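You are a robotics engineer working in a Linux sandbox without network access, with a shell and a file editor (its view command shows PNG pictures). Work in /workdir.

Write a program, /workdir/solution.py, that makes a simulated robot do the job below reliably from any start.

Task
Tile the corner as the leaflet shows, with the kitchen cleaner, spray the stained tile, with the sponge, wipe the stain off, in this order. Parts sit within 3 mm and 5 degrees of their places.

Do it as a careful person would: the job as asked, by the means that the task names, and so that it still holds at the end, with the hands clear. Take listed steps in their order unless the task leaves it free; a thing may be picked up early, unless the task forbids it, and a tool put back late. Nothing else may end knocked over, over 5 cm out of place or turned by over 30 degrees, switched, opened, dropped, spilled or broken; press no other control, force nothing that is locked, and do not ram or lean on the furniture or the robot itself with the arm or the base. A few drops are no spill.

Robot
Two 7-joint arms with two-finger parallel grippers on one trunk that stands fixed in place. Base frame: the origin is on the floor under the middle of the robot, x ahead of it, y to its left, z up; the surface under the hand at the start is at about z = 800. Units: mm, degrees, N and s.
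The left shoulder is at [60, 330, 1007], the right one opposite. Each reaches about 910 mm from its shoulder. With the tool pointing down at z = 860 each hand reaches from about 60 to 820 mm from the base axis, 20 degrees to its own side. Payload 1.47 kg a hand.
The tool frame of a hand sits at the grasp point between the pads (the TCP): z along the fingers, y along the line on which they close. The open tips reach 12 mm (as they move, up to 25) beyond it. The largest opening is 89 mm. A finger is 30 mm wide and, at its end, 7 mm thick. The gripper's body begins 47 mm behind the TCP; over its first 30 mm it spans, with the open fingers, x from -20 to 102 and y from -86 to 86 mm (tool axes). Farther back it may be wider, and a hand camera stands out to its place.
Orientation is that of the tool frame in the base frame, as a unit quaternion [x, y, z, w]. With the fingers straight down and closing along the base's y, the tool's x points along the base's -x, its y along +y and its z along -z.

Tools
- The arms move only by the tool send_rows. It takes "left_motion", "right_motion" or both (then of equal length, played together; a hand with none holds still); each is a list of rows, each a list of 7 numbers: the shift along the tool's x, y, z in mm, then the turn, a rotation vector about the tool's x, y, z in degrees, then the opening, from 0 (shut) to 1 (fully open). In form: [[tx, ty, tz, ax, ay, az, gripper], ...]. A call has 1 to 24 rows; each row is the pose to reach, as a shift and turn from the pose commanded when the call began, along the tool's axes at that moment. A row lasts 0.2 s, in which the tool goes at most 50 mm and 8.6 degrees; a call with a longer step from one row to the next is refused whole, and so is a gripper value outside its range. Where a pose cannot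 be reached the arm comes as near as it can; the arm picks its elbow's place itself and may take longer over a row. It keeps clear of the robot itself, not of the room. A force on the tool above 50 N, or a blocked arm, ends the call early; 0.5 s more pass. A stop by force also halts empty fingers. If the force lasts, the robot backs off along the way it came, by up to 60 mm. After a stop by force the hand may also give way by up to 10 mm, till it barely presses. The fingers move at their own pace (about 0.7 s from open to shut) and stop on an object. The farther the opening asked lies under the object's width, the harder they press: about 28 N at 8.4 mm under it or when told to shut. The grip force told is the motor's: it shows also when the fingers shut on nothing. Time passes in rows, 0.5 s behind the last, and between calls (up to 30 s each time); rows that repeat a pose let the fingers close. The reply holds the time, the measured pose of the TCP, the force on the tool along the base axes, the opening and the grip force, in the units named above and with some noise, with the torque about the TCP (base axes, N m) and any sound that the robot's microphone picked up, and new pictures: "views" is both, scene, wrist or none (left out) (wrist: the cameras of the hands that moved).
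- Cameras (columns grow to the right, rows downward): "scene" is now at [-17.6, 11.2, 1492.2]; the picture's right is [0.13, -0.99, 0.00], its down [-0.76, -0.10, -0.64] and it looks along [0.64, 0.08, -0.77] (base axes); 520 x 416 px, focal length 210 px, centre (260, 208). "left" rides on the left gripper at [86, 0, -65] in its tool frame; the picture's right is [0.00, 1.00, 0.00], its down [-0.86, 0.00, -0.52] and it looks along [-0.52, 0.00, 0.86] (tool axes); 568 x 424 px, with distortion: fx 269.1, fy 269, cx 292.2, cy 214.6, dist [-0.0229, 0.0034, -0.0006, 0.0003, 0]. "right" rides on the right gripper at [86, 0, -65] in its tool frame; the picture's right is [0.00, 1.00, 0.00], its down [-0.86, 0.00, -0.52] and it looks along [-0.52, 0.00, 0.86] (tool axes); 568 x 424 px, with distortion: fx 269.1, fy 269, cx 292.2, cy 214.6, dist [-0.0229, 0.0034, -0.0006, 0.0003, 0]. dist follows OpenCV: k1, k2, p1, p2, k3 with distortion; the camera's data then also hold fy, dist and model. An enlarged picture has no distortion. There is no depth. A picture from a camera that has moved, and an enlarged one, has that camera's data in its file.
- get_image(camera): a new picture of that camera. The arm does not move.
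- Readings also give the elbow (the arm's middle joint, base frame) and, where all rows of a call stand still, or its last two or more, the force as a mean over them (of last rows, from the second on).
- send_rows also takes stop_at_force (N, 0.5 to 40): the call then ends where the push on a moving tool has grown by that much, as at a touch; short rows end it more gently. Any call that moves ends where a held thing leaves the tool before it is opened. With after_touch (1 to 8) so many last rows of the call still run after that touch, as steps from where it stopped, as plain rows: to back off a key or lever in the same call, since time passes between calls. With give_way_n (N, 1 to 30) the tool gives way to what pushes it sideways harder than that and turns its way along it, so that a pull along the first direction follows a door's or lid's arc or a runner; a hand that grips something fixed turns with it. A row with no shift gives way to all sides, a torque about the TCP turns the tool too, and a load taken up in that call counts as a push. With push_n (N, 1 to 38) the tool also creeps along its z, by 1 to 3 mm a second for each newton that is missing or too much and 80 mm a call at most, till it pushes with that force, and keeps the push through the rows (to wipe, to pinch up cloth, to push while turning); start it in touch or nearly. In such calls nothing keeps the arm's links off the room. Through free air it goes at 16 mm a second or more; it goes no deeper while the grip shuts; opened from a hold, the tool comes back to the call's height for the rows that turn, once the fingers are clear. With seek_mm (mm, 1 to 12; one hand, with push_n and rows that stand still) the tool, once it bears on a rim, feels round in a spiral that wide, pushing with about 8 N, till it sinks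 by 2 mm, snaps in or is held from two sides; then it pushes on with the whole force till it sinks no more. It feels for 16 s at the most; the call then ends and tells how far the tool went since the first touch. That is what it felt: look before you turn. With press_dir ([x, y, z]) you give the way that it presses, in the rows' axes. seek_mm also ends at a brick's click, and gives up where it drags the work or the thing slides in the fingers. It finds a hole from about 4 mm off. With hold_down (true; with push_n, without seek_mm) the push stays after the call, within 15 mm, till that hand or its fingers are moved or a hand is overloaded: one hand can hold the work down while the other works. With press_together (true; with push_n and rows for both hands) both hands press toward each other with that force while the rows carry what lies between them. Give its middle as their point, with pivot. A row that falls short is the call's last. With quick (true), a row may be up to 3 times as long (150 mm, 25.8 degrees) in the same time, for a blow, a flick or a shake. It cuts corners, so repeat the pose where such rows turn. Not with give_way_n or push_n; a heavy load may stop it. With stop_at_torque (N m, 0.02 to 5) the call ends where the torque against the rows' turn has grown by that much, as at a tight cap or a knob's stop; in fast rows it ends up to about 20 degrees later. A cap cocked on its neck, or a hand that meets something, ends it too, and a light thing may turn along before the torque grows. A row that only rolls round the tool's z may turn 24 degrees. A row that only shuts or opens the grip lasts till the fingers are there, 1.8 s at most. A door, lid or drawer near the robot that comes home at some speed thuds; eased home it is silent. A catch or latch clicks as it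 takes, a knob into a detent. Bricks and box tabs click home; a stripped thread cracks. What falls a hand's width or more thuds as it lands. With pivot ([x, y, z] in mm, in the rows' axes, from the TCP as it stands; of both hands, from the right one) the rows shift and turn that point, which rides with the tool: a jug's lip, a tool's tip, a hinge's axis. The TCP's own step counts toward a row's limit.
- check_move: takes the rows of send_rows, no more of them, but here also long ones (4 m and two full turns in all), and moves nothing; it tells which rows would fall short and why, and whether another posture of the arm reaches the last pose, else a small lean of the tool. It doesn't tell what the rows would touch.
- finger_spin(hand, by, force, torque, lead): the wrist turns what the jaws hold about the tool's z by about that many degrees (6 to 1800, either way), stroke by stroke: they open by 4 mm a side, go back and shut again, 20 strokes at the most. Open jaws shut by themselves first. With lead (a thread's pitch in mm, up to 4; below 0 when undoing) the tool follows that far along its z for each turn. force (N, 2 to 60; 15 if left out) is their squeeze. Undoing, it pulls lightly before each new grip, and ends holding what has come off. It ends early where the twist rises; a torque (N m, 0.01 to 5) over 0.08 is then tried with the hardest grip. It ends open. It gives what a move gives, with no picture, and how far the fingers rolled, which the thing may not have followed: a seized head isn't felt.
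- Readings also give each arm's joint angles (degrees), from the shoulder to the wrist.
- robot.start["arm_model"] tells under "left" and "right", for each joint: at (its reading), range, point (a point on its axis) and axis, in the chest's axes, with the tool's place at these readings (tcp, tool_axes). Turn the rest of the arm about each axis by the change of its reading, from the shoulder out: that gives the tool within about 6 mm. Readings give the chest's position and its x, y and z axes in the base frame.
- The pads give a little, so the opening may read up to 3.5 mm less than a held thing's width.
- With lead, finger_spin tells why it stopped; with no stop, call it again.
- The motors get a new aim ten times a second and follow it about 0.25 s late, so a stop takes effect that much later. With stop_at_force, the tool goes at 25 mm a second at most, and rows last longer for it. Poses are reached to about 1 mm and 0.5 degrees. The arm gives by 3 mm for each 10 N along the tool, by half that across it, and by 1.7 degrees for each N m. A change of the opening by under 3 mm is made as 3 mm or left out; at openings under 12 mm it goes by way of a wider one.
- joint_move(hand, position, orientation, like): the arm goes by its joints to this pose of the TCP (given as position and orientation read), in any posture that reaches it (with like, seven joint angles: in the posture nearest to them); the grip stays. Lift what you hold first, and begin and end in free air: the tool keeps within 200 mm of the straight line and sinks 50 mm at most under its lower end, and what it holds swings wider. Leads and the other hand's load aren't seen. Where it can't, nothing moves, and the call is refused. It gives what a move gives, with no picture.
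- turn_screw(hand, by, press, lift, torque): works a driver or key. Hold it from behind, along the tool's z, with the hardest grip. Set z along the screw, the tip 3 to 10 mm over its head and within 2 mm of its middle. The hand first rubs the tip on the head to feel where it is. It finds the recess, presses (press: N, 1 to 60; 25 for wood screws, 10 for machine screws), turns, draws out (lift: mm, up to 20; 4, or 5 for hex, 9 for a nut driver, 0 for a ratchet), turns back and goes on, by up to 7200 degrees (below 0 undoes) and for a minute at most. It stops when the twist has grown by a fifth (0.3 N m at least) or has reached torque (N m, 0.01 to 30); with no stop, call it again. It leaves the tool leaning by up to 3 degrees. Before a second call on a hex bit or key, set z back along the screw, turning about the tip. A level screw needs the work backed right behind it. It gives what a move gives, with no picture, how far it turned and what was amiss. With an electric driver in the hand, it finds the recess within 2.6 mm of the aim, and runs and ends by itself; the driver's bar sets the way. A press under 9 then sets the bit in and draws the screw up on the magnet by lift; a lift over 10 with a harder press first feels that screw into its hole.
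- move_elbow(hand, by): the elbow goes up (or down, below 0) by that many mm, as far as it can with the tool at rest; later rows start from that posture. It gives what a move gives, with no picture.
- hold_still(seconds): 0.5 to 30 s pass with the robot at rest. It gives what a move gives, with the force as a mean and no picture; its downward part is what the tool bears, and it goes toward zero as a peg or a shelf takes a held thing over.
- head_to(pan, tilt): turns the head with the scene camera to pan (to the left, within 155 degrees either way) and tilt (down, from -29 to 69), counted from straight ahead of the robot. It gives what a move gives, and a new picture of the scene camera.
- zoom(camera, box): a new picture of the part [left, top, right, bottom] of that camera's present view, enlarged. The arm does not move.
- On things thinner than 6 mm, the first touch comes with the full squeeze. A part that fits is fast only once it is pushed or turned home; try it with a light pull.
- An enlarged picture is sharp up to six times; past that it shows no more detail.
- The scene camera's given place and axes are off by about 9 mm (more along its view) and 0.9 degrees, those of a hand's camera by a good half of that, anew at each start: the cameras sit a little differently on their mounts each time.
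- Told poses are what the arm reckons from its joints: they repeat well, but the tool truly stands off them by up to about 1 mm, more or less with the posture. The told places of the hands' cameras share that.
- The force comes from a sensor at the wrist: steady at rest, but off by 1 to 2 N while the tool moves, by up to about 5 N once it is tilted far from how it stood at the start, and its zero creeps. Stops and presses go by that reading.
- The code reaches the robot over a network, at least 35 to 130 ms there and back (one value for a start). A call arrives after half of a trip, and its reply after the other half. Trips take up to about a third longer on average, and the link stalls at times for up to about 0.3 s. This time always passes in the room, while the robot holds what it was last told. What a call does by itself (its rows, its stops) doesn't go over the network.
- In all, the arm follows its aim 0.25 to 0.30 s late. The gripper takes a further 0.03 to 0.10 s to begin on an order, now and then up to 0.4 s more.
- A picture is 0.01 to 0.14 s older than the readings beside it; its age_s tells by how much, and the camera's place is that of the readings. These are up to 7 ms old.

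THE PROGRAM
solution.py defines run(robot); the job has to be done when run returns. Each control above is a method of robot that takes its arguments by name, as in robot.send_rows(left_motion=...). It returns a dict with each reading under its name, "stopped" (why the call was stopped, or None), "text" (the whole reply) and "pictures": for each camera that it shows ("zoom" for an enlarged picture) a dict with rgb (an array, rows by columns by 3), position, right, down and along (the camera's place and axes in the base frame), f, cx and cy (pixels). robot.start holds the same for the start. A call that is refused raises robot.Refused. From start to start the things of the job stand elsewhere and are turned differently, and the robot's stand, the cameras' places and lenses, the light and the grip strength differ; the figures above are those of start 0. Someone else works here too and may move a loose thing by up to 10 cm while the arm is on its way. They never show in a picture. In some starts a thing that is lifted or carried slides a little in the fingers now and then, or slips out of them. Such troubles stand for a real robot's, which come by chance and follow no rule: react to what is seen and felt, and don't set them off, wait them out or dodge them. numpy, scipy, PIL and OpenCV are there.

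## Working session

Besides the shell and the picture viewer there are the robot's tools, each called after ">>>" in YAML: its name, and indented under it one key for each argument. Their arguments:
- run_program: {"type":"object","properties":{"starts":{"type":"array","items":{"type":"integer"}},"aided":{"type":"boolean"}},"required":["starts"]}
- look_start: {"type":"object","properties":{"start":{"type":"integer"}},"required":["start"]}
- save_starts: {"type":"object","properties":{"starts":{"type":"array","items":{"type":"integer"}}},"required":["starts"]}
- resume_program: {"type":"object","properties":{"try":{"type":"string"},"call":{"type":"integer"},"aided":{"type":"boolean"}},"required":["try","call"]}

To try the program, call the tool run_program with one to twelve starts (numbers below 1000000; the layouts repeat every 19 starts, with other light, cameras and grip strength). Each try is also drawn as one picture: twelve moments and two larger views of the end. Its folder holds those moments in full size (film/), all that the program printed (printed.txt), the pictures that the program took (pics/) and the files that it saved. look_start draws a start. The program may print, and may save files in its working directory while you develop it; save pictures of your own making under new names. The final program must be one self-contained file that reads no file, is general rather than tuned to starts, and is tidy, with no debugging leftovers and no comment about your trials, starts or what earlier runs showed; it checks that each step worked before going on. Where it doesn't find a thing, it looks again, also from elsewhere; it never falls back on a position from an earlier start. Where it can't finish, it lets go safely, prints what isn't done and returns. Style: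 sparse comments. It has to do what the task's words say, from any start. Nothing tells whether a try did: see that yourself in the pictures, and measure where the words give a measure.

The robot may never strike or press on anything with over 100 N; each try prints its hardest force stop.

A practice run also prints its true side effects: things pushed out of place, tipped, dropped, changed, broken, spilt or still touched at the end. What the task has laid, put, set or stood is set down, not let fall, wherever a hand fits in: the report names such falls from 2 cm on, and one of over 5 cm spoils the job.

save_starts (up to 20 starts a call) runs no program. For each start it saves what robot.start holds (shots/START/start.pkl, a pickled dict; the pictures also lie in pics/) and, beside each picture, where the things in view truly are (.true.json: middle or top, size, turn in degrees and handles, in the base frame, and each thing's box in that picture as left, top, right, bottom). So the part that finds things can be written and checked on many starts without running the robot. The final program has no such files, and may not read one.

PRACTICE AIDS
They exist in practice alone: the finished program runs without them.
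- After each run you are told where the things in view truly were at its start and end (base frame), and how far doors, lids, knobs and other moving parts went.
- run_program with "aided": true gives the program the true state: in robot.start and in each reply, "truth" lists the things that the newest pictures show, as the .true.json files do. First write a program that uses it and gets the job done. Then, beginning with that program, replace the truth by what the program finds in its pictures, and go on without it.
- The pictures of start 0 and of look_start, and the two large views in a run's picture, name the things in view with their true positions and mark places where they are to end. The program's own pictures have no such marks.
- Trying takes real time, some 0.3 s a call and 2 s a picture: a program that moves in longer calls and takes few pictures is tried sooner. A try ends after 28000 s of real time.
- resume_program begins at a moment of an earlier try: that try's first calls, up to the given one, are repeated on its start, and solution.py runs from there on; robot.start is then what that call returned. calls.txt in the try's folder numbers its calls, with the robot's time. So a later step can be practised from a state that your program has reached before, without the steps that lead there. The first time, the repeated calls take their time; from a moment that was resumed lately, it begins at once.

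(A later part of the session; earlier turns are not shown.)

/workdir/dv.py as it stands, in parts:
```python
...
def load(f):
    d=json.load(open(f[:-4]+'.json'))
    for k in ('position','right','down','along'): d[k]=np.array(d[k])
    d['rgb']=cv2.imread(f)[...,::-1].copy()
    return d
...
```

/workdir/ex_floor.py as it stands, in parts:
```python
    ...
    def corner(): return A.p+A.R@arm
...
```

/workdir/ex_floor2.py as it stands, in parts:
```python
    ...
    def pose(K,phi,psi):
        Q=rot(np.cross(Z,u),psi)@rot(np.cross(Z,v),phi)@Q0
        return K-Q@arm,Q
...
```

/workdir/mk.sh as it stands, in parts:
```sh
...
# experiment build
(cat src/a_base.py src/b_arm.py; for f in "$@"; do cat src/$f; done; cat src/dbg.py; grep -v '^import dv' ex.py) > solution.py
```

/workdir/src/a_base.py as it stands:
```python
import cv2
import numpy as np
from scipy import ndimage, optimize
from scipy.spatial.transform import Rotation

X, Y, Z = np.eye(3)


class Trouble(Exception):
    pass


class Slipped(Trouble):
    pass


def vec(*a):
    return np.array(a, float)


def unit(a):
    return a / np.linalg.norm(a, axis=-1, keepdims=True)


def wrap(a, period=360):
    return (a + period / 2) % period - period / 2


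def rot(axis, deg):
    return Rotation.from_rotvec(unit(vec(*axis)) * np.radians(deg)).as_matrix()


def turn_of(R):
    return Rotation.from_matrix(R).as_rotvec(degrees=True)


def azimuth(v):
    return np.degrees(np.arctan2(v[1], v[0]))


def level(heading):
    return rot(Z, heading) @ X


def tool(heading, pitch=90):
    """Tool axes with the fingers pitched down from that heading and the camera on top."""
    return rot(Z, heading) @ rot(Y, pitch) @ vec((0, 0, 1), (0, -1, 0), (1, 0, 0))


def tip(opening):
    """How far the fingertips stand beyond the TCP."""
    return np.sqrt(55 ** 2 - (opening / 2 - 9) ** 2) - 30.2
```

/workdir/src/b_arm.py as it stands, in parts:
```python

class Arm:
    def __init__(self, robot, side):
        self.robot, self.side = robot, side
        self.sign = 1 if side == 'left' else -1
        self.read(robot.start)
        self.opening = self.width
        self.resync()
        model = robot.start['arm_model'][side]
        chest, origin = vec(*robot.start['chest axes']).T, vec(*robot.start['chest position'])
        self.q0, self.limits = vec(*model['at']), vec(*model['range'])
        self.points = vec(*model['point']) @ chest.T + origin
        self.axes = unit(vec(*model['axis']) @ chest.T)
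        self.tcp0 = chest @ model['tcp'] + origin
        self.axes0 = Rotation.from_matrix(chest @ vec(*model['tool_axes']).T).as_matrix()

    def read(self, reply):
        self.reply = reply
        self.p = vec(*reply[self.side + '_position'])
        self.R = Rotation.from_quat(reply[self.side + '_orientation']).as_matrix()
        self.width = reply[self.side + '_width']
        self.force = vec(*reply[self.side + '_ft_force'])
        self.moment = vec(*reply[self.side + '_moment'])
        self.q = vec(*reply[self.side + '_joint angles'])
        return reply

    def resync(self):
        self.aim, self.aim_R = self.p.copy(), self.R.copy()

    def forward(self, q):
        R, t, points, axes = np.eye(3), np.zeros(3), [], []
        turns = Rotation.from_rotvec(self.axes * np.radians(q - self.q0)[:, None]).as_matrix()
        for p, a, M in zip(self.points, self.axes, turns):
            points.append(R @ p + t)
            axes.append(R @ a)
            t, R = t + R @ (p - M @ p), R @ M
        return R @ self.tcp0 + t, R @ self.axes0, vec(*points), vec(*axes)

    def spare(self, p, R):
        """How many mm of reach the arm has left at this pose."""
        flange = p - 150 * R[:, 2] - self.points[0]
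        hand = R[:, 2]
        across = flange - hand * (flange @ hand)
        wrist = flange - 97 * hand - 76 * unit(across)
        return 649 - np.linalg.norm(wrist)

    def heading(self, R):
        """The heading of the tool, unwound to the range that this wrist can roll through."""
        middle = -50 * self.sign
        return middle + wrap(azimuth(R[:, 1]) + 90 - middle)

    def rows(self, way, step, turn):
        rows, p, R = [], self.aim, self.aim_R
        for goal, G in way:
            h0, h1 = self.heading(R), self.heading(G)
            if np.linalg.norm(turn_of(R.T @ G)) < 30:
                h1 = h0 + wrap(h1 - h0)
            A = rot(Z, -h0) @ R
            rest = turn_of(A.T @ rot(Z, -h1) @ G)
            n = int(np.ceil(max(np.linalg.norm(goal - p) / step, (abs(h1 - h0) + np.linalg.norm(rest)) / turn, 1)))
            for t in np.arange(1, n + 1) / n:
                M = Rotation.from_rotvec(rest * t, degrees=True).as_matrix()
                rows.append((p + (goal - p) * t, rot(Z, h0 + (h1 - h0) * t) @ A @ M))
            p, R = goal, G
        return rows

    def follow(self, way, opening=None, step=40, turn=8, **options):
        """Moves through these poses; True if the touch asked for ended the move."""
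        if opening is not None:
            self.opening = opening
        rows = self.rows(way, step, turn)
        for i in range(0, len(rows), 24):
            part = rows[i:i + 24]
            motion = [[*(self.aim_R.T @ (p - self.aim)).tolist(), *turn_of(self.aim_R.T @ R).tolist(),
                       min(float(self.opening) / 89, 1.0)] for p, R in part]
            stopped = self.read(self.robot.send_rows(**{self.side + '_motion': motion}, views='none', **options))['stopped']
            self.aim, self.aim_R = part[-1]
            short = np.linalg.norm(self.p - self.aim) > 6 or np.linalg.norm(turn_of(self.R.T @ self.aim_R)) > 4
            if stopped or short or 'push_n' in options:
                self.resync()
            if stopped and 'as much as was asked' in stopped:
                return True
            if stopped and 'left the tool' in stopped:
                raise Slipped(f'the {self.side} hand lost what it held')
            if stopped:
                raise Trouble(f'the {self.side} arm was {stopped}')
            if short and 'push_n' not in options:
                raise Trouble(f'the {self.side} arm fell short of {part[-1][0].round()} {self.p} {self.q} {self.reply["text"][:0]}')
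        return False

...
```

View /workdir/v/c.png

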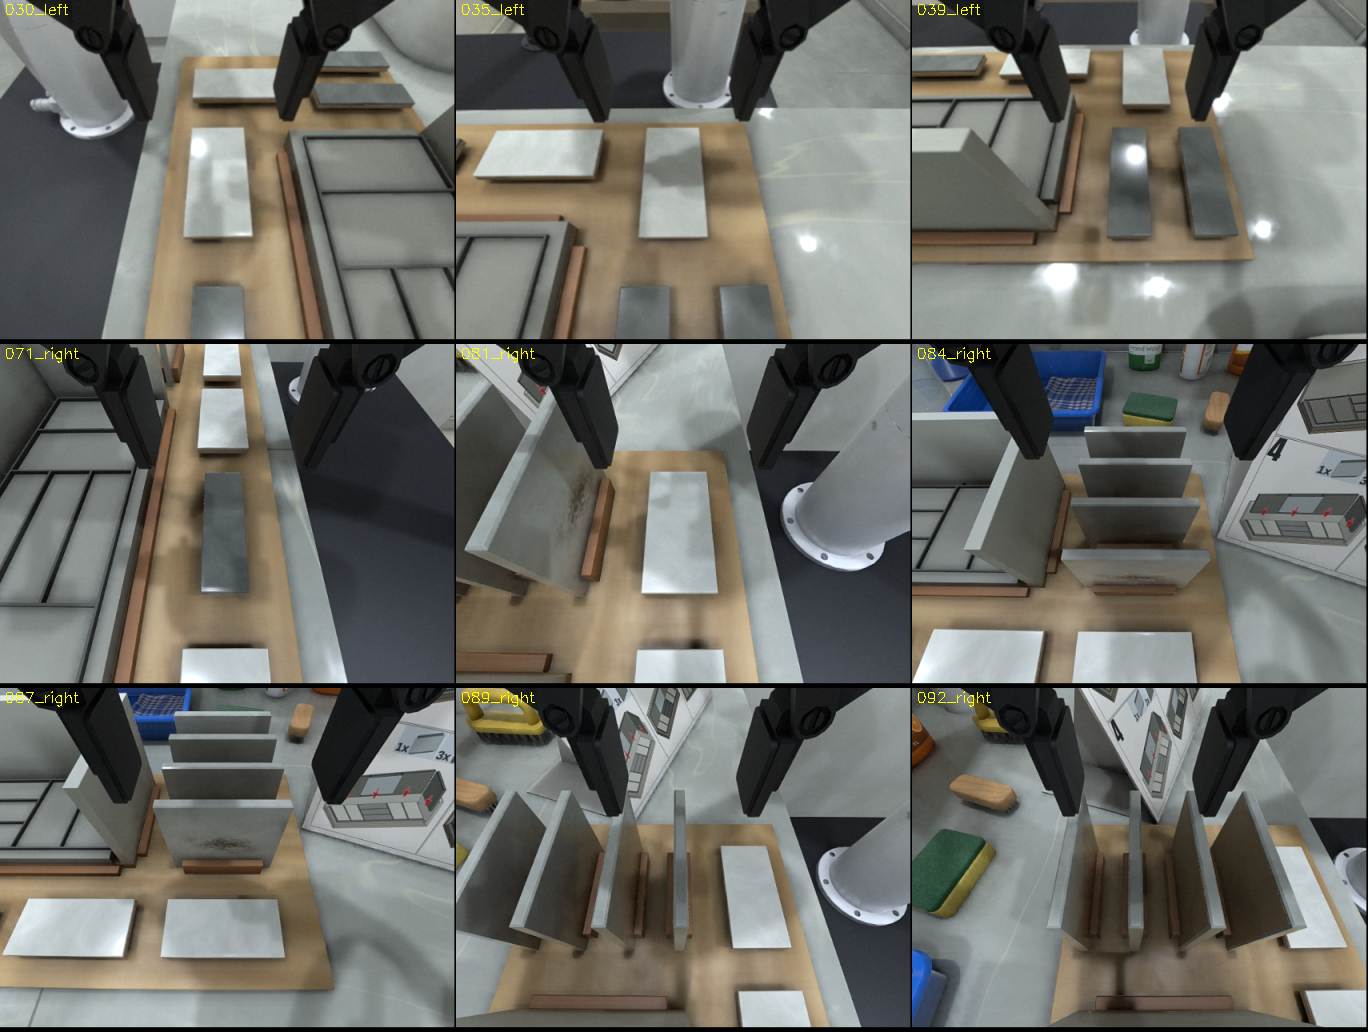

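View /workdir/v/d.png

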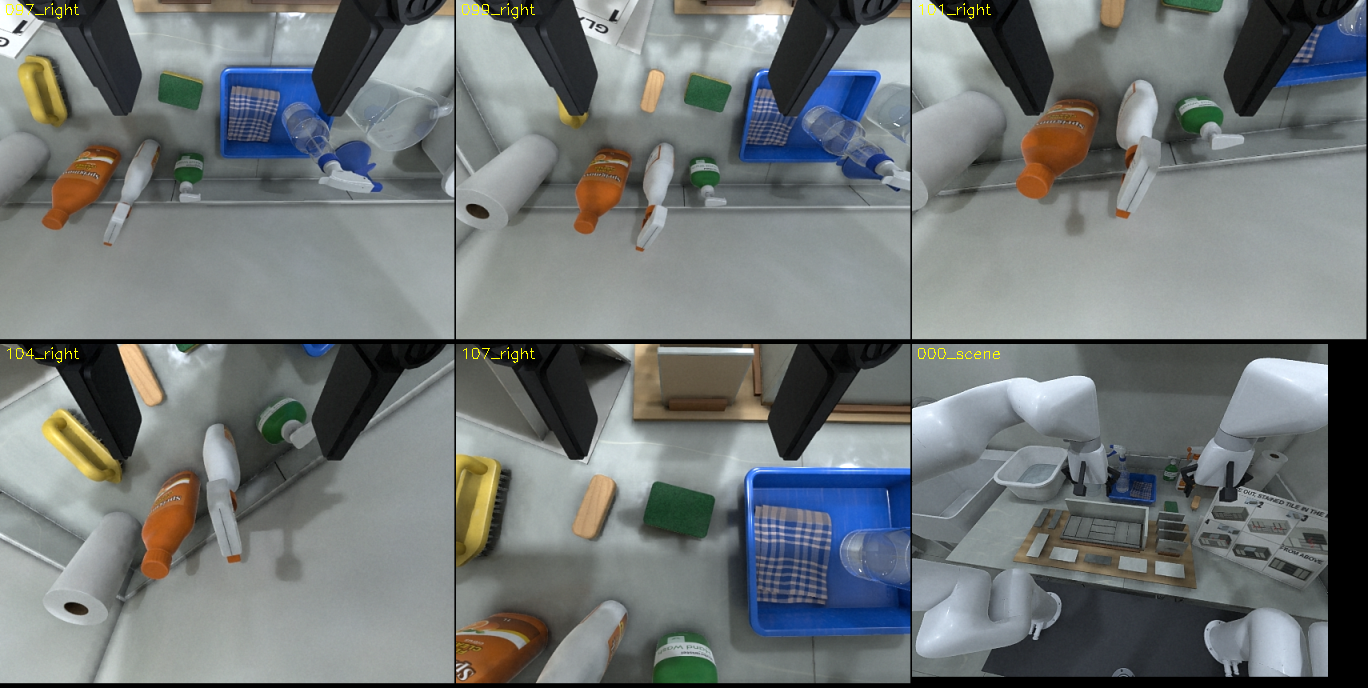

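```bash
cd /workdir && python3 - <<'E'
import pickle,numpy as np,cv2
L=pickle.load(open('runs/029_start10/log.pkl','rb'))
print({k:v for k,v in L[0]['pic'].items() if k!='rgb'})
print(L[-1]['truth'][:3])
import json,glob
f=sorted(glob.glob('runs/022*/pics/*zoom*.json'))[0]; print(f,open(f).read())
ims=[]
for r in ('029_start10','028_start16','029_start0','029_start2'):
    L=pickle.load(open(f'runs/{r}/log.pkl','rb'))
    T=[l for l in L if l['tag']=='tile']
    row=[]
    for l in (T[0],T[2],T[4],T[5]):
        im=l['pic']['rgb'][80:160,230:350]
        row.append(cv2.resize(im,None,fx=3,fy=3,interpolation=cv2.INTER_CUBIC))
    ims.append(np.hstack(row))
cv2.imwrite('v/a.png',np.vstack(ims)[...,::-1])
E
```

```text
{'position': array([ 257.3,  260.5, 1217.5]), 'right': array([3.e-04, 1.e+00, 3.e-04]), 'down': array([ 9.738e-01, -4.000e-04,  2.273e-01]), 'along': array([ 2.273e-01,  2.000e-04, -9.738e-01]), 'f': 269.1, 'cx': 292.2, 'cy': 214.6, 'fy': 269.0, 'dist': array([-0.0229,  0.0034, -0.0006,  0.0003,  0.    ]), 'model': 'radial', 'age_s': 0.028}
[{'name': 'white floor tile', 'centre': [285.0, 285.0, 824.0], 'size': [113.0, 55.0, 10.0], 'yaw': 0.0, 'tilt': 0, 'foot_top_z': [819.0, 829.0]}, {'name': 'white floor tile', 'centre': [258.0, 155.0, 824.0], 'size': [113.0, 55.0, 10.0], 'yaw': -90.0, 'tilt': 0, 'foot_top_z': [819.0, 829.0]}, {'name': 'white floor tile', 'centre': [258.0, -139.0, 824.0], 'size': [113.0, 55.0, 10.0], 'yaw': -90.0, 'tilt': 0, 'foot_top_z': [819.0, 829.0]}]
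runs/022_start10/pics/156_zoom.json {"position": [243.3, 30.1, 1004.4], "right": [0.0033, 1.0, -0.001], "down": [0.858, -0.0023, 0.5137], "along": [0.5137, -0.0025, -0.858], "f": 1062.0, "cx": 349.5, "cy": -358.1, "age_s": 0.044}
```

View /workdir/v/a.png

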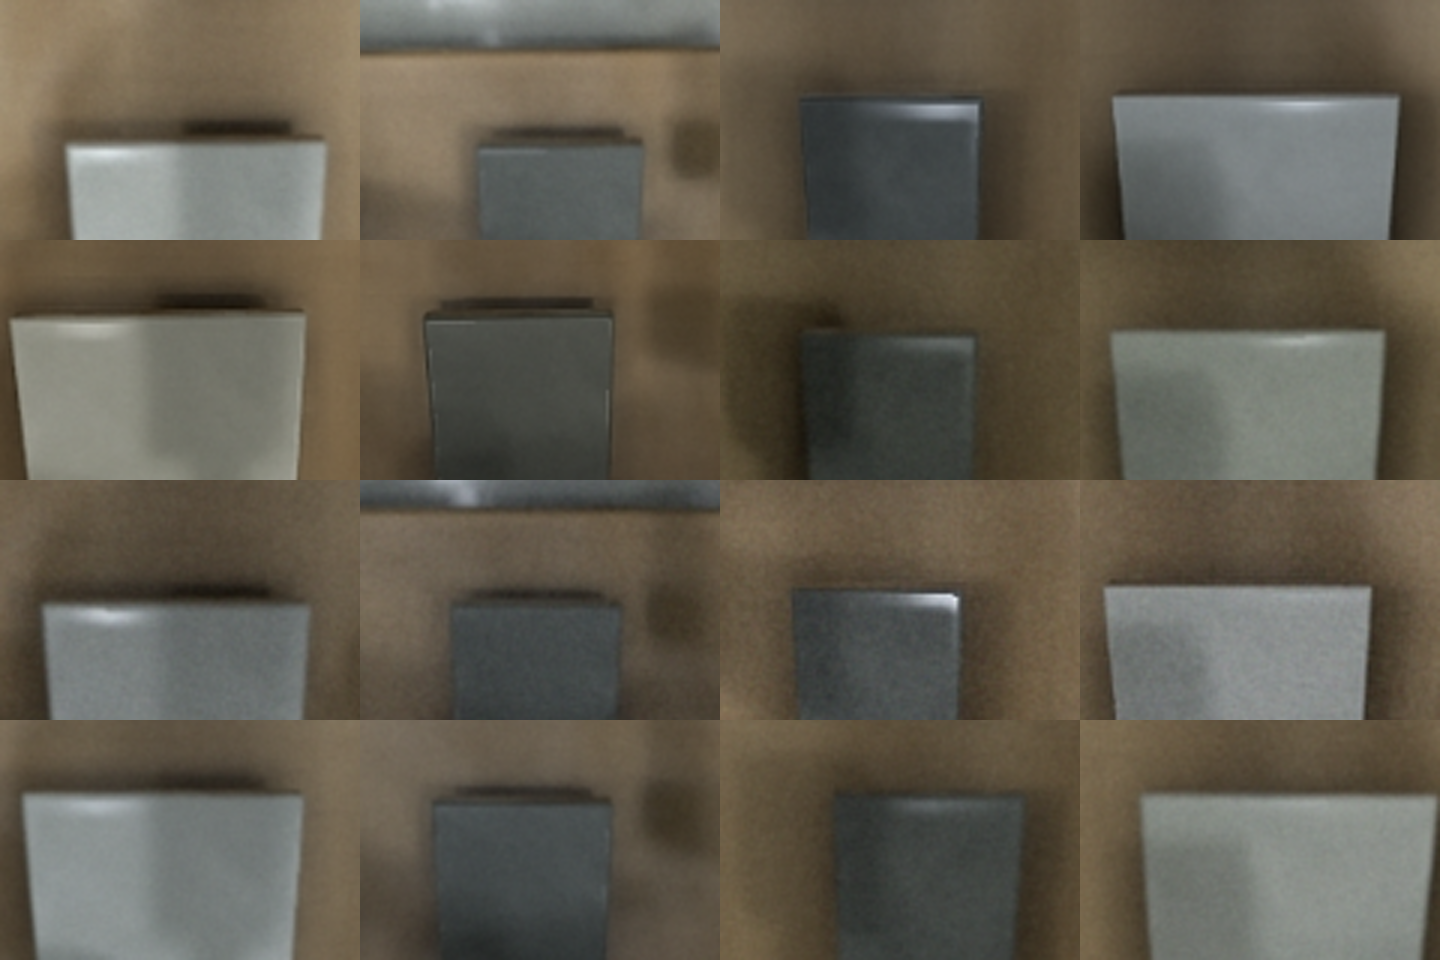

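```bash
cd /workdir && cp -r src src_old && python3 - <<'E'
s=open('src/b_arm.py').read()
a=s.index('class Arm'); b=s.index('    def follow')
new='''class Arm:
    """One arm with its camera. Poses are in its work frame: the base's at first, later the panel's."""

    def __init__(self, robot, side):
        self.robot, self.side = robot, side
        self.sign = 1 if side == 'left' else -1
        self.origin, self.axes = np.zeros(3), np.eye(3)
        self.mount = np.zeros(6)
        self.read(robot.start)
        self.opening = self.width
        self.resync()
        chest = vec(*robot.start['chest axes']).T
        self.shoulder = chest @ robot.start['arm_model'][side]['point'][0] + robot.start['chest position']
        # The last joint tells which way round the wrist is wound.
        wound = -self.sign * (robot.start[side + '_joint angles'][6] - 20)
        self.wound = -wound + wrap(heading_of(self.R) + wound)

    def local(self, p):
        return (vec(*p) - self.origin) @ self.axes

    def rebase(self, origin, yaw):
        turn = rot(Z, yaw)
        self.aim, self.aim_R, self.wound = (self.aim - origin) @ turn, turn.T @ self.aim_R, self.wound - yaw
        self.origin, self.axes = self.origin + self.axes @ origin, self.axes @ turn
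        self.read(self.reply)

    def read(self, reply):
        self.reply = reply
        self.p = self.local(reply[self.side + '_position'])
        self.R = self.axes.T @ Rotation.from_quat(reply[self.side + '_orientation']).as_matrix()
        self.force = vec(*reply[self.side + '_ft_force']) @ self.axes
        self.width = reply[self.side + '_width']
        return reply

    def resync(self):
        self.aim, self.aim_R = self.p.copy(), self.R.copy()

    def spare(self, p, R):
        """How many mm of reach the arm has left at this pose."""
        hand = R[:, 2]
        flange = p - 150 * hand - self.local(self.shoulder)
        wrist = flange - 97 * hand - 76 * unit(flange - hand * (flange @ hand))
        return 649 - np.linalg.norm(wrist)

    def rows(self, way, step, turn):
        """Short steps through these poses, turning the way that keeps the wrist within its range."""
        rows, p, R = [], self.aim, self.aim_R
        h0 = self.wound + wrap(heading_of(R) - self.wound)
        for goal, G in way:
            near = h0 if np.linalg.norm(turn_of(R.T @ G)) < 30 else -50 * self.sign
            h1 = near + wrap(heading_of(G) - near)
            lean = rot(Z, -h0) @ R
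            rest = turn_of(lean.T @ rot(Z, -h1) @ G)
            n = np.ceil(max(np.linalg.norm(goal - p) / step, (abs(h1 - h0) + np.linalg.norm(rest)) / turn, 1))
            for t in np.arange(1, n + 1) / n:
                h = h0 + (h1 - h0) * t
                rows.append((p + (goal - p) * t, rot(Z, h) @ lean @ turned(rest * t), h))
            p, R, h0 = goal, G, h1
        return rows

'''
s=s[:a]+new+s[b:]
s=s.replace("for p, R in part]","for p, R, _ in part]").replace("self.aim, self.aim_R = part[-1]","self.aim, self.aim_R, self.wound = part[-1]")
s=s.replace("""raise Trouble(f'the {self.side} arm fell short of {part[-1][0].round()} {self.p} {self.q} {self.reply["text"][:0]}')""","""raise Trouble(f'the {self.side} arm could not reach its goal')""")
open('src/b_arm.py','w').write(s)
s=open('src/a_base.py').read()
s=s.replace('''def turn_of(R):''','''def turned(by):
    return Rotation.from_rotvec(by, degrees=True).as_matrix()


def turn_of(R):''').replace("return Rotation.from_rotvec(unit(vec(*axis)) * np.radians(deg)).as_matrix()","return turned(unit(vec(*axis)) * deg)")
s=s.replace('''def tip(opening):''','''def heading_of(R):
    return azimuth(R[:, 1]) + 90


def tip(opening):''')
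open('src/a_base.py','w').write(s)
E
cat > src/c_eye.py <<'E'
class View:
    """A picture from a hand's camera. Colours are log brightness, red over blue, and green over both."""

    def __init__(self, arm, picture):
        self.arm, self.picture = arm, picture
        self.p, self.R = arm.p, arm.R
        self.told = arm.local(picture['position'])
        self.told_axes = arm.axes.T @ vec(picture['right'], picture['down'], picture['along']).T
        r, g, b = np.log(cv2.GaussianBlur(picture['rgb'].astype('f4'), (0, 0), 0.7) + 6).transpose(2, 0, 1)
        self.colours = np.dstack([(r + g + b) / 3, r - b, g - (r + b) / 2])
        self.free = np.zeros(r.shape, 'u1')
        self.free[3:-3, 3:-3] = 1
        w, z = arm.width / 2, tip(arm.width)
        outline = [(w - 3, z + 3), (w + 12, z + 3), (w + 24, z - 45), (w + 45, z - 62), (w - 22, z - 70), (w - 4, z - 48)]
        for side in (1, -1):
            finger = vec(*[(x, side * y, z) for x in (-17, 17) for y, z in outline])
            uv = self.project(self.p + finger @ self.R.T).clip(-3000, 3000)
            cv2.fillPoly(self.free, [uv[:6].astype('i4')], 0)
            cv2.fillPoly(self.free, [uv[6:].astype('i4')], 0)
            for i in range(6):
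                cv2.fillConvexPoly(self.free, uv[[i, (i + 1) % 6, (i + 1) % 6 + 6, i + 6]].astype('i4'), 0)

    @property
    def eye(self):
        return self.told + self.R @ self.arm.mount[:3]

    def project(self, points):
        pic = self.picture
        q = (points - self.eye) @ (self.R @ turned(self.arm.mount[3:]) @ self.R.T @ self.told_axes)
        x, y = (np.clip(q[..., i] / np.maximum(q[..., 2], 0.1), -3, 3) for i in (0, 1))
        k1, k2, p1, p2, k3 = pic.get('dist', np.zeros(5))
        r = np.minimum(x * x + y * y, 2.5)
        k = 1 + r * (k1 + r * (k2 + r * k3))
        u = x * k + 2 * p1 * x * y + p2 * (r + 2 * x * x)
        v = y * k + 2 * p2 * x * y + p1 * (r + 2 * y * y)
        return np.stack([pic['f'] * u + pic['cx'], pic.get('fy', pic['f']) * v + pic['cy']], -1) - 0.5

    def pixels(self, uv):
        """Colours at a table of picture positions; NaN where the fingers or the border are in the way."""
        uv = uv.astype('f4')
        colours = cv2.remap(self.colours, uv, None, cv2.INTER_LINEAR)
        colours[cv2.remap(self.free, uv, None, cv2.INTER_NEAREST) == 0] = np.nan
        return colours

    def sample(self, points):
        return self.pixels(self.project(points))

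    def profiles(self, points, along, outward, offsets):
        """Colours across lines through these points, with the points' pixels and the lines' normals."""
        uv = self.project(points)
        t = unit(self.project(points + along) - uv + 1e-9)
        n = t[:, ::-1] * (1, -1)
        n *= np.sign(((self.project(points + outward) - uv) * n).sum(1))[:, None]
        across = uv[:, None] + offsets[..., None] * n[:, None]
        return np.mean([self.pixels(across + k * t[:, None]) for k in (-3, -1.5, 0, 1.5, 3)], 0), uv, n

    def scale(self, points):
        return self.picture['f'] / np.maximum((points - self.eye) @ self.told_axes[:, 2], 1)


def grid(centre, yaw, half, step):
    """Level points round a centre; the first index runs along that yaw."""
    a, b = (np.arange(-(h // step), h // step + 1) * step for h in half)
    return centre + a[:, None, None] * level(yaw) + b[:, None] * level(yaw + 90)


def peaks(score, offsets):
    """Where each row is highest, between its samples, and how high."""
    score = np.nan_to_num(score, nan=-9)
    rows, k = np.arange(len(score)), score.argmax(1).clip(1, score.shape[1] - 2)
    a, b, c = (score[rows, k + i] for i in (-1, 0, 1))
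    at = offsets[rows, k] + np.clip((a - c) / (2 * (a - 2 * b + c) - 1e-9), -1, 1) * (offsets[:, 1] - offsets[:, 0])
    return at, np.where((b >= a) & (b >= c) & (np.minimum(a, c) > -9), b, 0)


def blocked(points, eye, boxes):
    """Which points lie behind one of these upright boxes, each given as its low and high corner."""
    ray = (eye - points)[:, None, None] + 1e-9
    t = (boxes - points[:, None, None]) / ray
    enter, leave = t.min(2).max(-1), t.max(2).min(-1)
    return ((enter < leave) & (leave > 0) & (enter < 1)).any(1)


E
cat > src/d_panel.py <<'E'
# The panel's frame: origin in the middle of its floor, x toward the back wall.
PITCH, RIB, BACK, SIDE, WALL_TOP = 116, 5, 69.2, -185, 101
WALLS = vec([(BACK - 2, SIDE - 14, -20), (BACK + 14, 188, WALL_TOP + 2)], [(-72, SIDE - 14, -20), (BACK, SIDE + 2, WALL_TOP + 2)])
RIBS = PITCH * vec(*[[(-.5, y, 0), (.5, y, 0)] for y in (-1, -.5, .5, 1, 1.5)],
                   *[[(x, -.5, 0), (x, .5, 0)] for x in (-1 / 6, 1 / 6)], [(-.5, -1.5, 0), (-.5, 1.5, 0)]) + Z * RIB / 2


def rib_points(spacing):
    points, along = [], []
    for a, b in RIBS:
        length = np.linalg.norm(b - a)
        for s in np.arange(6, length - 5, spacing):
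            points.append(a + (b - a) * s / length)
            along.append(unit(b - a))
    return vec(*points), vec(*along)


def spot_panel(views, floor):
    """Searches the views for the pattern of the dark ribs: its middle, its yaw and how well it matches."""
    points, along = rib_points(4)
    best = -1, None, None
    for yaw in range(-16, 17, 2):
        table = grid(vec(480, 50, floor + RIB / 2), yaw, (300, 560), 2)
        lines = []
        for view in views:
            light = view.sample(table)[..., 0]
            lines.append([np.minimum(np.roll(light, 3, i), np.roll(light, -3, i)) - light for i in (0, 1)])
        lines = np.nan_to_num(np.fmax.reduce(lines), nan=0.02).clip(0, 0.15).astype('f4')
        score = 0
        for i in (0, 1):
            pattern = np.zeros((61, 177), 'f4')
            pattern[tuple(np.round(points[along[:, i] == 0, :2] / 2 + (30, 88)).astype(int).T)] = 1
            score = score + cv2.filter2D(cv2.GaussianBlur(lines[i], (0, 0), 1), -1, pattern / pattern.sum() - 1 / pattern.size)
        at = np.unravel_index(score.argmax(), score.shape)
        if score[at] > best[0]:
            best = score[at], table[at] - Z * RIB / 2, yaw
    return best


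def fit_panel(arm, views, origin, yaw, reaches, felt=None):
    """Fits the panel's pose and the error of the camera's mount to the ribs, and to the floor's height if felt."""
    points, along = rib_points(7)
    across = np.cross(Z, along)
    state = np.r_[origin, yaw, arm.mount]
    for reach in reaches:
        origin, turn, seen = state[:3], rot(Z, state[3]), []
        for view in views:
            placed = origin + points @ turn.T
            scale = view.scale(placed)
            offsets = np.linspace(-1, 1, 41) * np.maximum(reach * scale, 2)[:, None]
            _, uv, n = view.profiles(placed, along @ turn.T, across @ turn.T, offsets)
            half = sum(abs(((view.project(placed + d) - uv) * n).sum(1)) for d in (across @ turn.T, Z * RIB / 2))[:, None]
            light = [np.exp(view.profiles(placed, along @ turn.T, across @ turn.T, offsets + d)[0][..., 0])
                     for d in (-half - 1, -half + 1, half - 1, half + 1)]
            at, height = peaks((light[0] - light[1] - light[2] + light[3]) / np.nanmax([*light, offsets * 0 + 1], (0, 2))[:, None], offsets)
            ok = (height > 0.12) & ~blocked(points, (view.eye - origin) @ turn, WALLS)
            seen.append((view, points[ok], (uv + at[:, None] * n)[ok], n[ok] / scale[ok, None]))

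        def misfit(s):
            arm.mount = s[4:]
            edges = [((view.project(s[:3] + p @ rot(Z, s[3]).T) - uv) * n).sum(1) for view, p, uv, n in seen]
            return np.concatenate([*edges, s[4:7] / 8, s[7:], np.full(20, 0 if felt is None else s[2] - felt)])

        fit = optimize.least_squares(misfit, state, loss='soft_l1', f_scale=max(reach / 8, 0.25))
        state = fit.x
    arm.mount = state[4:]
    return state[:3], state[3], (abs(fit.fun[:-26]) < 0.7).sum() / len(views) / len(points)


E
cat > off.py <<'E'
import pickle,time,types,sys,glob
src=''.join(open(f'/workdir/src/{f}').read() for f in sorted(__import__('os').listdir('/workdir/src')) if f[1]=='_' and f[0]<'m')
exec(src)
np.set_printoptions(precision=2,suppress=True,linewidth=170)
def fake(side):
    a=Arm.__new__(Arm); a.side=side; a.origin=np.zeros(3); a.axes=np.eye(3); a.mount=np.zeros(6); a.neutral=np.zeros(3); return a
def mkview(a,l):
    a.p=a.local(l['p']); a.R=a.axes.T@l['R']; a.width=l['width']; return View(a,l['pic'])
RUNS=['029_start10','028_start16','029_start0','029_start2']
def log(r): return pickle.load(open(f'/workdir/runs/{r}/log.pkl','rb'))
def tr(L,name): return [t for l in L if l.get('truth') for t in l['truth'] if t['name']==name]
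E
cat > t.py <<'E'
from off import *
cal={}
for r in RUNS:
    L=log(r); P=vec(*tr(L,'corner panel')[0]['centre']); O=vec(P[0]-5.8,P[1]+5.7,835)
    for side in ('left','right'):
        a=fake(side); t0=time.time()
        V=[mkview(a,l) for l in L if l['side']==side and l['tag']=='calib']
        S=[mkview(a,l) for l in L if l['side']==side and l['tag']=='survey']
        s,o,y=spot_panel(S,835); s2,o2,y2=spot_panel(V[:1],835); print(r,side,'spot',round(s,3),o-O,y,round(s2,3),o2-O,y2,round(time.time()-t0,1))
        fl=[l['z'] for l in L if l['side']==side and l['tag']=='floor'][0]
        o,y,q=fit_panel(a,V[:1],o2,y2,(8,4))
        o,y,q=fit_panel(a,V,o,y,(12,8,4,2,1.5)); print('   ',o-O,round(y,2),a.mount,round(q,2),'felt',round(fl-835,2),round(time.time()-t0,1))
        cal[r,side]=o,y,a.mount
pickle.dump(cal,open('cal.pkl','wb'))
ims=[]
for tag in ('calib','tile','skirt'):
    l=[l for l in L if l['tag']==tag and l['side']=='right'][0]; v=mkview(a,l); im=l['pic']['rgb'].copy(); im[v.free==0,0]+=60; ims.append(im)
cv2.imwrite('v/a.png',np.hstack(ims)[...,::-1])
E
python3 t.py
```

```text
029_start10 left spot 0.135 [ 9.8 10.3  0. ] 0 0.145 [9.8 2.3 0. ] 0 1.0
    [ 0.22  0.71 -1.41] 0.14 [ 9.78 -2.05 -6.14 -0.01  0.45  0.39] 0.91 felt 0.49 1.2
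029_start10 right spot 0.178 [3.8 0.3 0. ] 0 0.185 [ 1.8 -1.7  0. ] 0 0.8
    [-0.19  0.14  0.13] 0.16 [-0.88  3.07  3.52  0.19  0.24 -0.27] 0.83 felt 0.4 1.0
028_start16 left spot 0.107 [ 5.8 -3.7  0. ] 0 0.159 [-0.2 -1.7  0. ] 0 0.8
    [ 0.67  1.66 -0.73] -0.08 [-6.92  3.16  7.89 -0.52  0.41  0.32] 0.85 felt 0.69 1.1
028_start16 right spot 0.094 [-4.2 -5.7  0. ] 0 0.17 [-2.2 -3.7  0. ] 0 0.8
    [-0.41  0.53 -0.65] 0.42 [-0.11  0.91 -3.66 -0.16 -0.01 -0.2 ] 0.78 felt 0.69 1.1
029_start0 left spot 0.157 [ 5.8 -1.7  0. ] 0 0.177 [ 5.8 -1.7  0. ] 0 0.8
    [-0.61  0.63 -1.87] -0.19 [ 3.79  1.7  -4.7  -0.26  1.    0.03] 0.85 felt -0.36 1.1
029_start0 right spot 0.123 [ 1.8 -9.7  0. ] 0 0.151 [ 1.8 -7.7  0. ] 0 0.8
    [-0.63  1.25 -1.26] 0.62 [ 5.55  7.16 -5.43  0.53 -0.25 -0.42] 0.8 felt -0.24 1.1
029_start2 left spot 0.102 [-6.2 -7.7  0. ] 0 0.187 [-6.2 -5.7  0. ] 0 0.8
    [-0.19  1.22 -2.59] 0.17 [-3.61  3.96  1.08  0.03 -0.08 -0.82] 0.87 felt -0.63 1.1
029_start2 right spot 0.078 [ 3.8 12.3  0. ] 0 0.151 [-0.2  4.3  0. ] 0 0.8
    [ 0.48 -0.03  0.89] 0.52 [-3.38 -3.32  7.15  0.44 -0.16 -0.77] 0.8 felt 1.95 1.1
```

View /workdir/v/a.png

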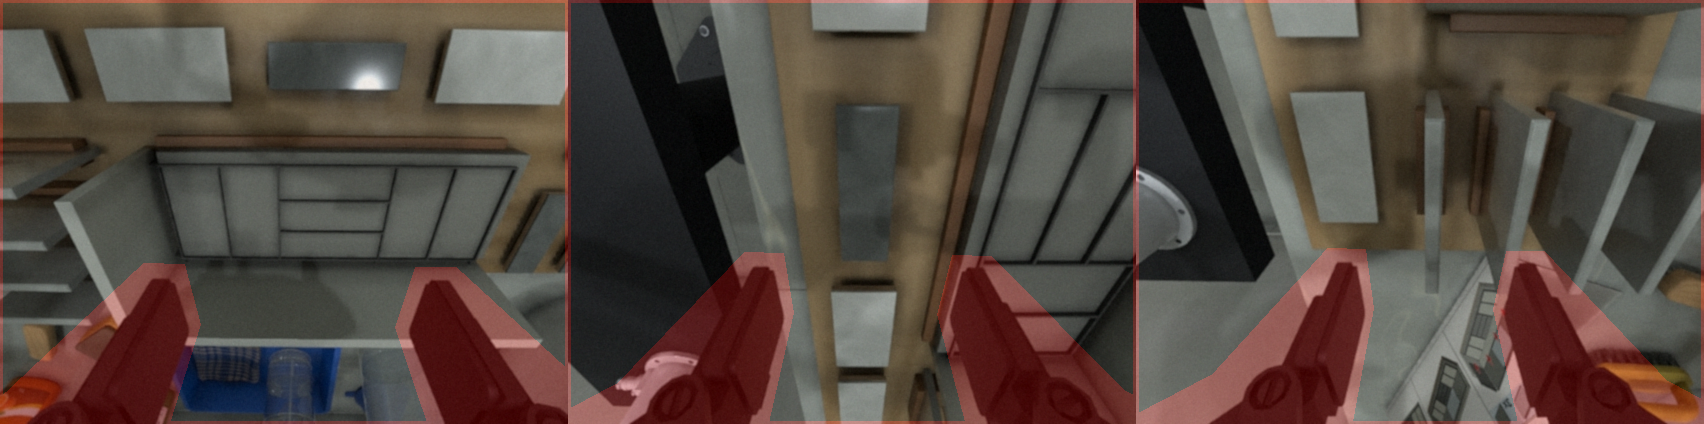

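```bash
cd /workdir && cat ex_skirt.py | sed -n 1,60p; cat > t.py <<'E'
from off import *
cal=pickle.load(open('cal.pkl','rb'))
for r in RUNS:
    L=log(r); P=vec(*tr(L,'corner panel')[0]['centre']); O=vec(P[0]-5.8,P[1]+5.7,835)
    for side in ('left','right'):
        a=fake(side); o,y,a.mount=cal[r,side]
        V=[mkview(a,l) for l in L if l['side']==side and l['tag']=='calib']
        print(r,side,end=' ')
        for v in V:
            b=fake(side); b.mount=a.mount.copy(); v.arm=b
            import scipy.optimize as so
            ls=so.least_squares
            def fixed(f,x0,**k):
                s=ls(lambda z:f(np.r_[z,x0[4:]]),x0[:4],**k); s.x=np.r_[s.x,x0[4:]]; return s
            optimize.least_squares=fixed
            o2,y2,q=fit_panel(b,[v],o,y,(2,1.5)); optimize.least_squares=ls
            print(np.round(np.r_[o2-o,y2-y],1).tolist(),end=' ')
        print()
E
python3 t.py
```

```text
def pick(A,c,e):
    Q=rot(Z,-90)@DOWN; p=V(c[0],c[1],916-e+tip(9))
    A.go([*A.p[:2],1020]); A.go([*p[:2],1020],Q,25); A.settle(p,Q,step=25)
    A.grip(0); A.say('grip'); h=V(0,0,A.p[2]-811)
    A.go(A.ap+Z*30,step=10); A.go([*p[:2],1090],step=20); A.say('lift')
    return h
def stand(A,h,c,n,u,th,name,lean=6,psi=3,deep=8):
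    Q0=rot(Z,th)@DOWN
    def pose(K,psi):
        M=rot(np.cross(Z,n),lean)@rot(np.cross(Z,u),psi)
        b=K-M@(u*56.5-n*4.5)
        return b-M@Q0@h, M@Q0
    K=c+u*57
    p,Q=pose(K-u*1.5+n*6+Z*20,psi)
    A.go([*(p+n*10)[:2],1090],Q0,step=20,astep=5); A.go(p+n*10+Z*40,Q,step=20,astep=2); A.go(p,Q,step=15); A.say('hover'); A.r.get_image(camera=A.side)
    A.go(*pose(K-u*1.5+n*3+Z*6,psi),step=5)
    print(A.touch(-n*6,2,.6), (A.p-pose(K-u*1.5+Z*6,psi)[0])@n)
    K=K+n*((A.p-pose(K-u*1.5+Z*6,psi)[0])@n+.2)
    rep=A.go(*pose(K-u*1.5-Z*3,psi),step=1,stop_at_force=4); A.say('in %s'%bool(rep['stopped']))
    rep=A.go(*pose(K+u*.8-Z*3,psi),step=1); A.say('side')
    rep=A.go(*pose(K+u*.3-Z*3,0),step=1,astep=.6,stop_at_force=4); A.say('level %s'%bool(rep['stopped']))
    rep=A.go(*pose(K+n*.3-Z*deep,0),step=1,stop_at_force=3); A.say('deep %s'%bool(rep['stopped']))
    tr(A.r,A.side,name,c)
    A.grip(14); A.say('open'); tr(A.r,A.side,name,c)
    A.go(A.ap+Z*40,step=10); tr(A.r,A.side,name,c)
def run(robot):
    R=Arm(robot,'right'); L=Arm(robot,'left')
    L.go([250,450,1150],DOWN)
    x0,y0=400.2,15.7
    h=pick(R,(335,-286),12); stand(R,h,V(x0+69.2,y0,840),-X,Y,-90,'stained tile')
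    h=pick(R,(383,-286),12); stand(R,h,V(x0+69.2,y0+116,840),-X,Y,-90,'skirting tile',deep=6)
    h=pick(R,(431,-286),9); stand(R,h,V(x0+69.2,y0-116,840),-X,-Y,-90,'skirting tile',lean=5,deep=9)
    h=pick(R,(479,-286),12); stand(R,h,V(x0,y0-185,840),Y,-X,-180,'skirting tile')
029_start10 left [-0.2, 0.0, -0.2, 0.0] [0.4, -0.0, -0.1, -0.0] [-0.4, -0.1, 0.7, 0.1] [0.1, -0.0, 0.3, -0.1] [-0.0, -0.1, -0.3, -0.0] [-0.0, -0.1, -0.1, 0.0] 
029_start10 right [0.0, -0.1, -0.2, -0.0] [0.0, 0.1, -0.2, -0.1] [-0.3, 0.1, 0.5, -0.1] [0.2, 0.1, 0.3, 0.2] [0.1, 0.2, -0.4, 0.1] [-0.1, 0.1, -0.2, -0.1] 
028_start16 left [-0.2, -0.1, -0.7, -0.0] [0.4, -0.1, -0.0, 0.0] [-0.1, 0.1, 0.4, 0.1] [0.0, -0.1, 0.2, -0.1] [0.0, 0.1, -0.2, 0.0] [0.1, -0.0, 0.2, 0.1] 
028_start16 right [-0.2, 0.1, -0.4, 0.0] [0.0, -0.0, 0.5, 0.1] [-0.0, -0.1, 0.2, -0.1] [0.1, -0.0, 0.3, -0.0] [0.2, -1.0, -1.8, -0.0] [-0.2, 0.6, -0.7, -0.1] 
029_start0 left [0.2, -0.0, 0.4, 0.1] [0.1, 0.1, -0.2, 0.0] [-0.6, -0.5, 0.2, 0.3] [0.2, 0.3, 0.1, -0.0] [-0.3, -0.4, 0.2, -0.0] [0.0, 0.2, -0.0, -0.1] 
029_start0 right [0.1, 0.2, -0.2, -0.0] [-0.2, 0.0, 0.1, -0.1] [-0.1, -0.0, -0.2, -0.1] [0.3, -0.7, -0.1, 0.1] [0.1, -1.3, -0.8, -0.0] [0.0, 0.5, 0.0, 0.0] 
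029_start2 left [-0.1, -0.2, -0.7, -0.0] [0.3, 0.2, -0.0, 0.1] [-0.1, 0.0, 0.5, 0.1] [0.0, -0.4, 0.6, -0.1] [0.4, -0.0, 0.1, 0.0] [-0.1, -0.2, -0.2, 0.1] 
029_start2 right [-0.2, 0.3, -0.2, -0.0] [0.1, -0.0, -0.2, -0.0] [-0.3, -0.3, 0.5, -0.1] [0.3, 0.2, 0.3, 0.1] [0.1, -0.1, -0.5, 0.1] [0.0, 0.2, 0.1, 0.0] 
```

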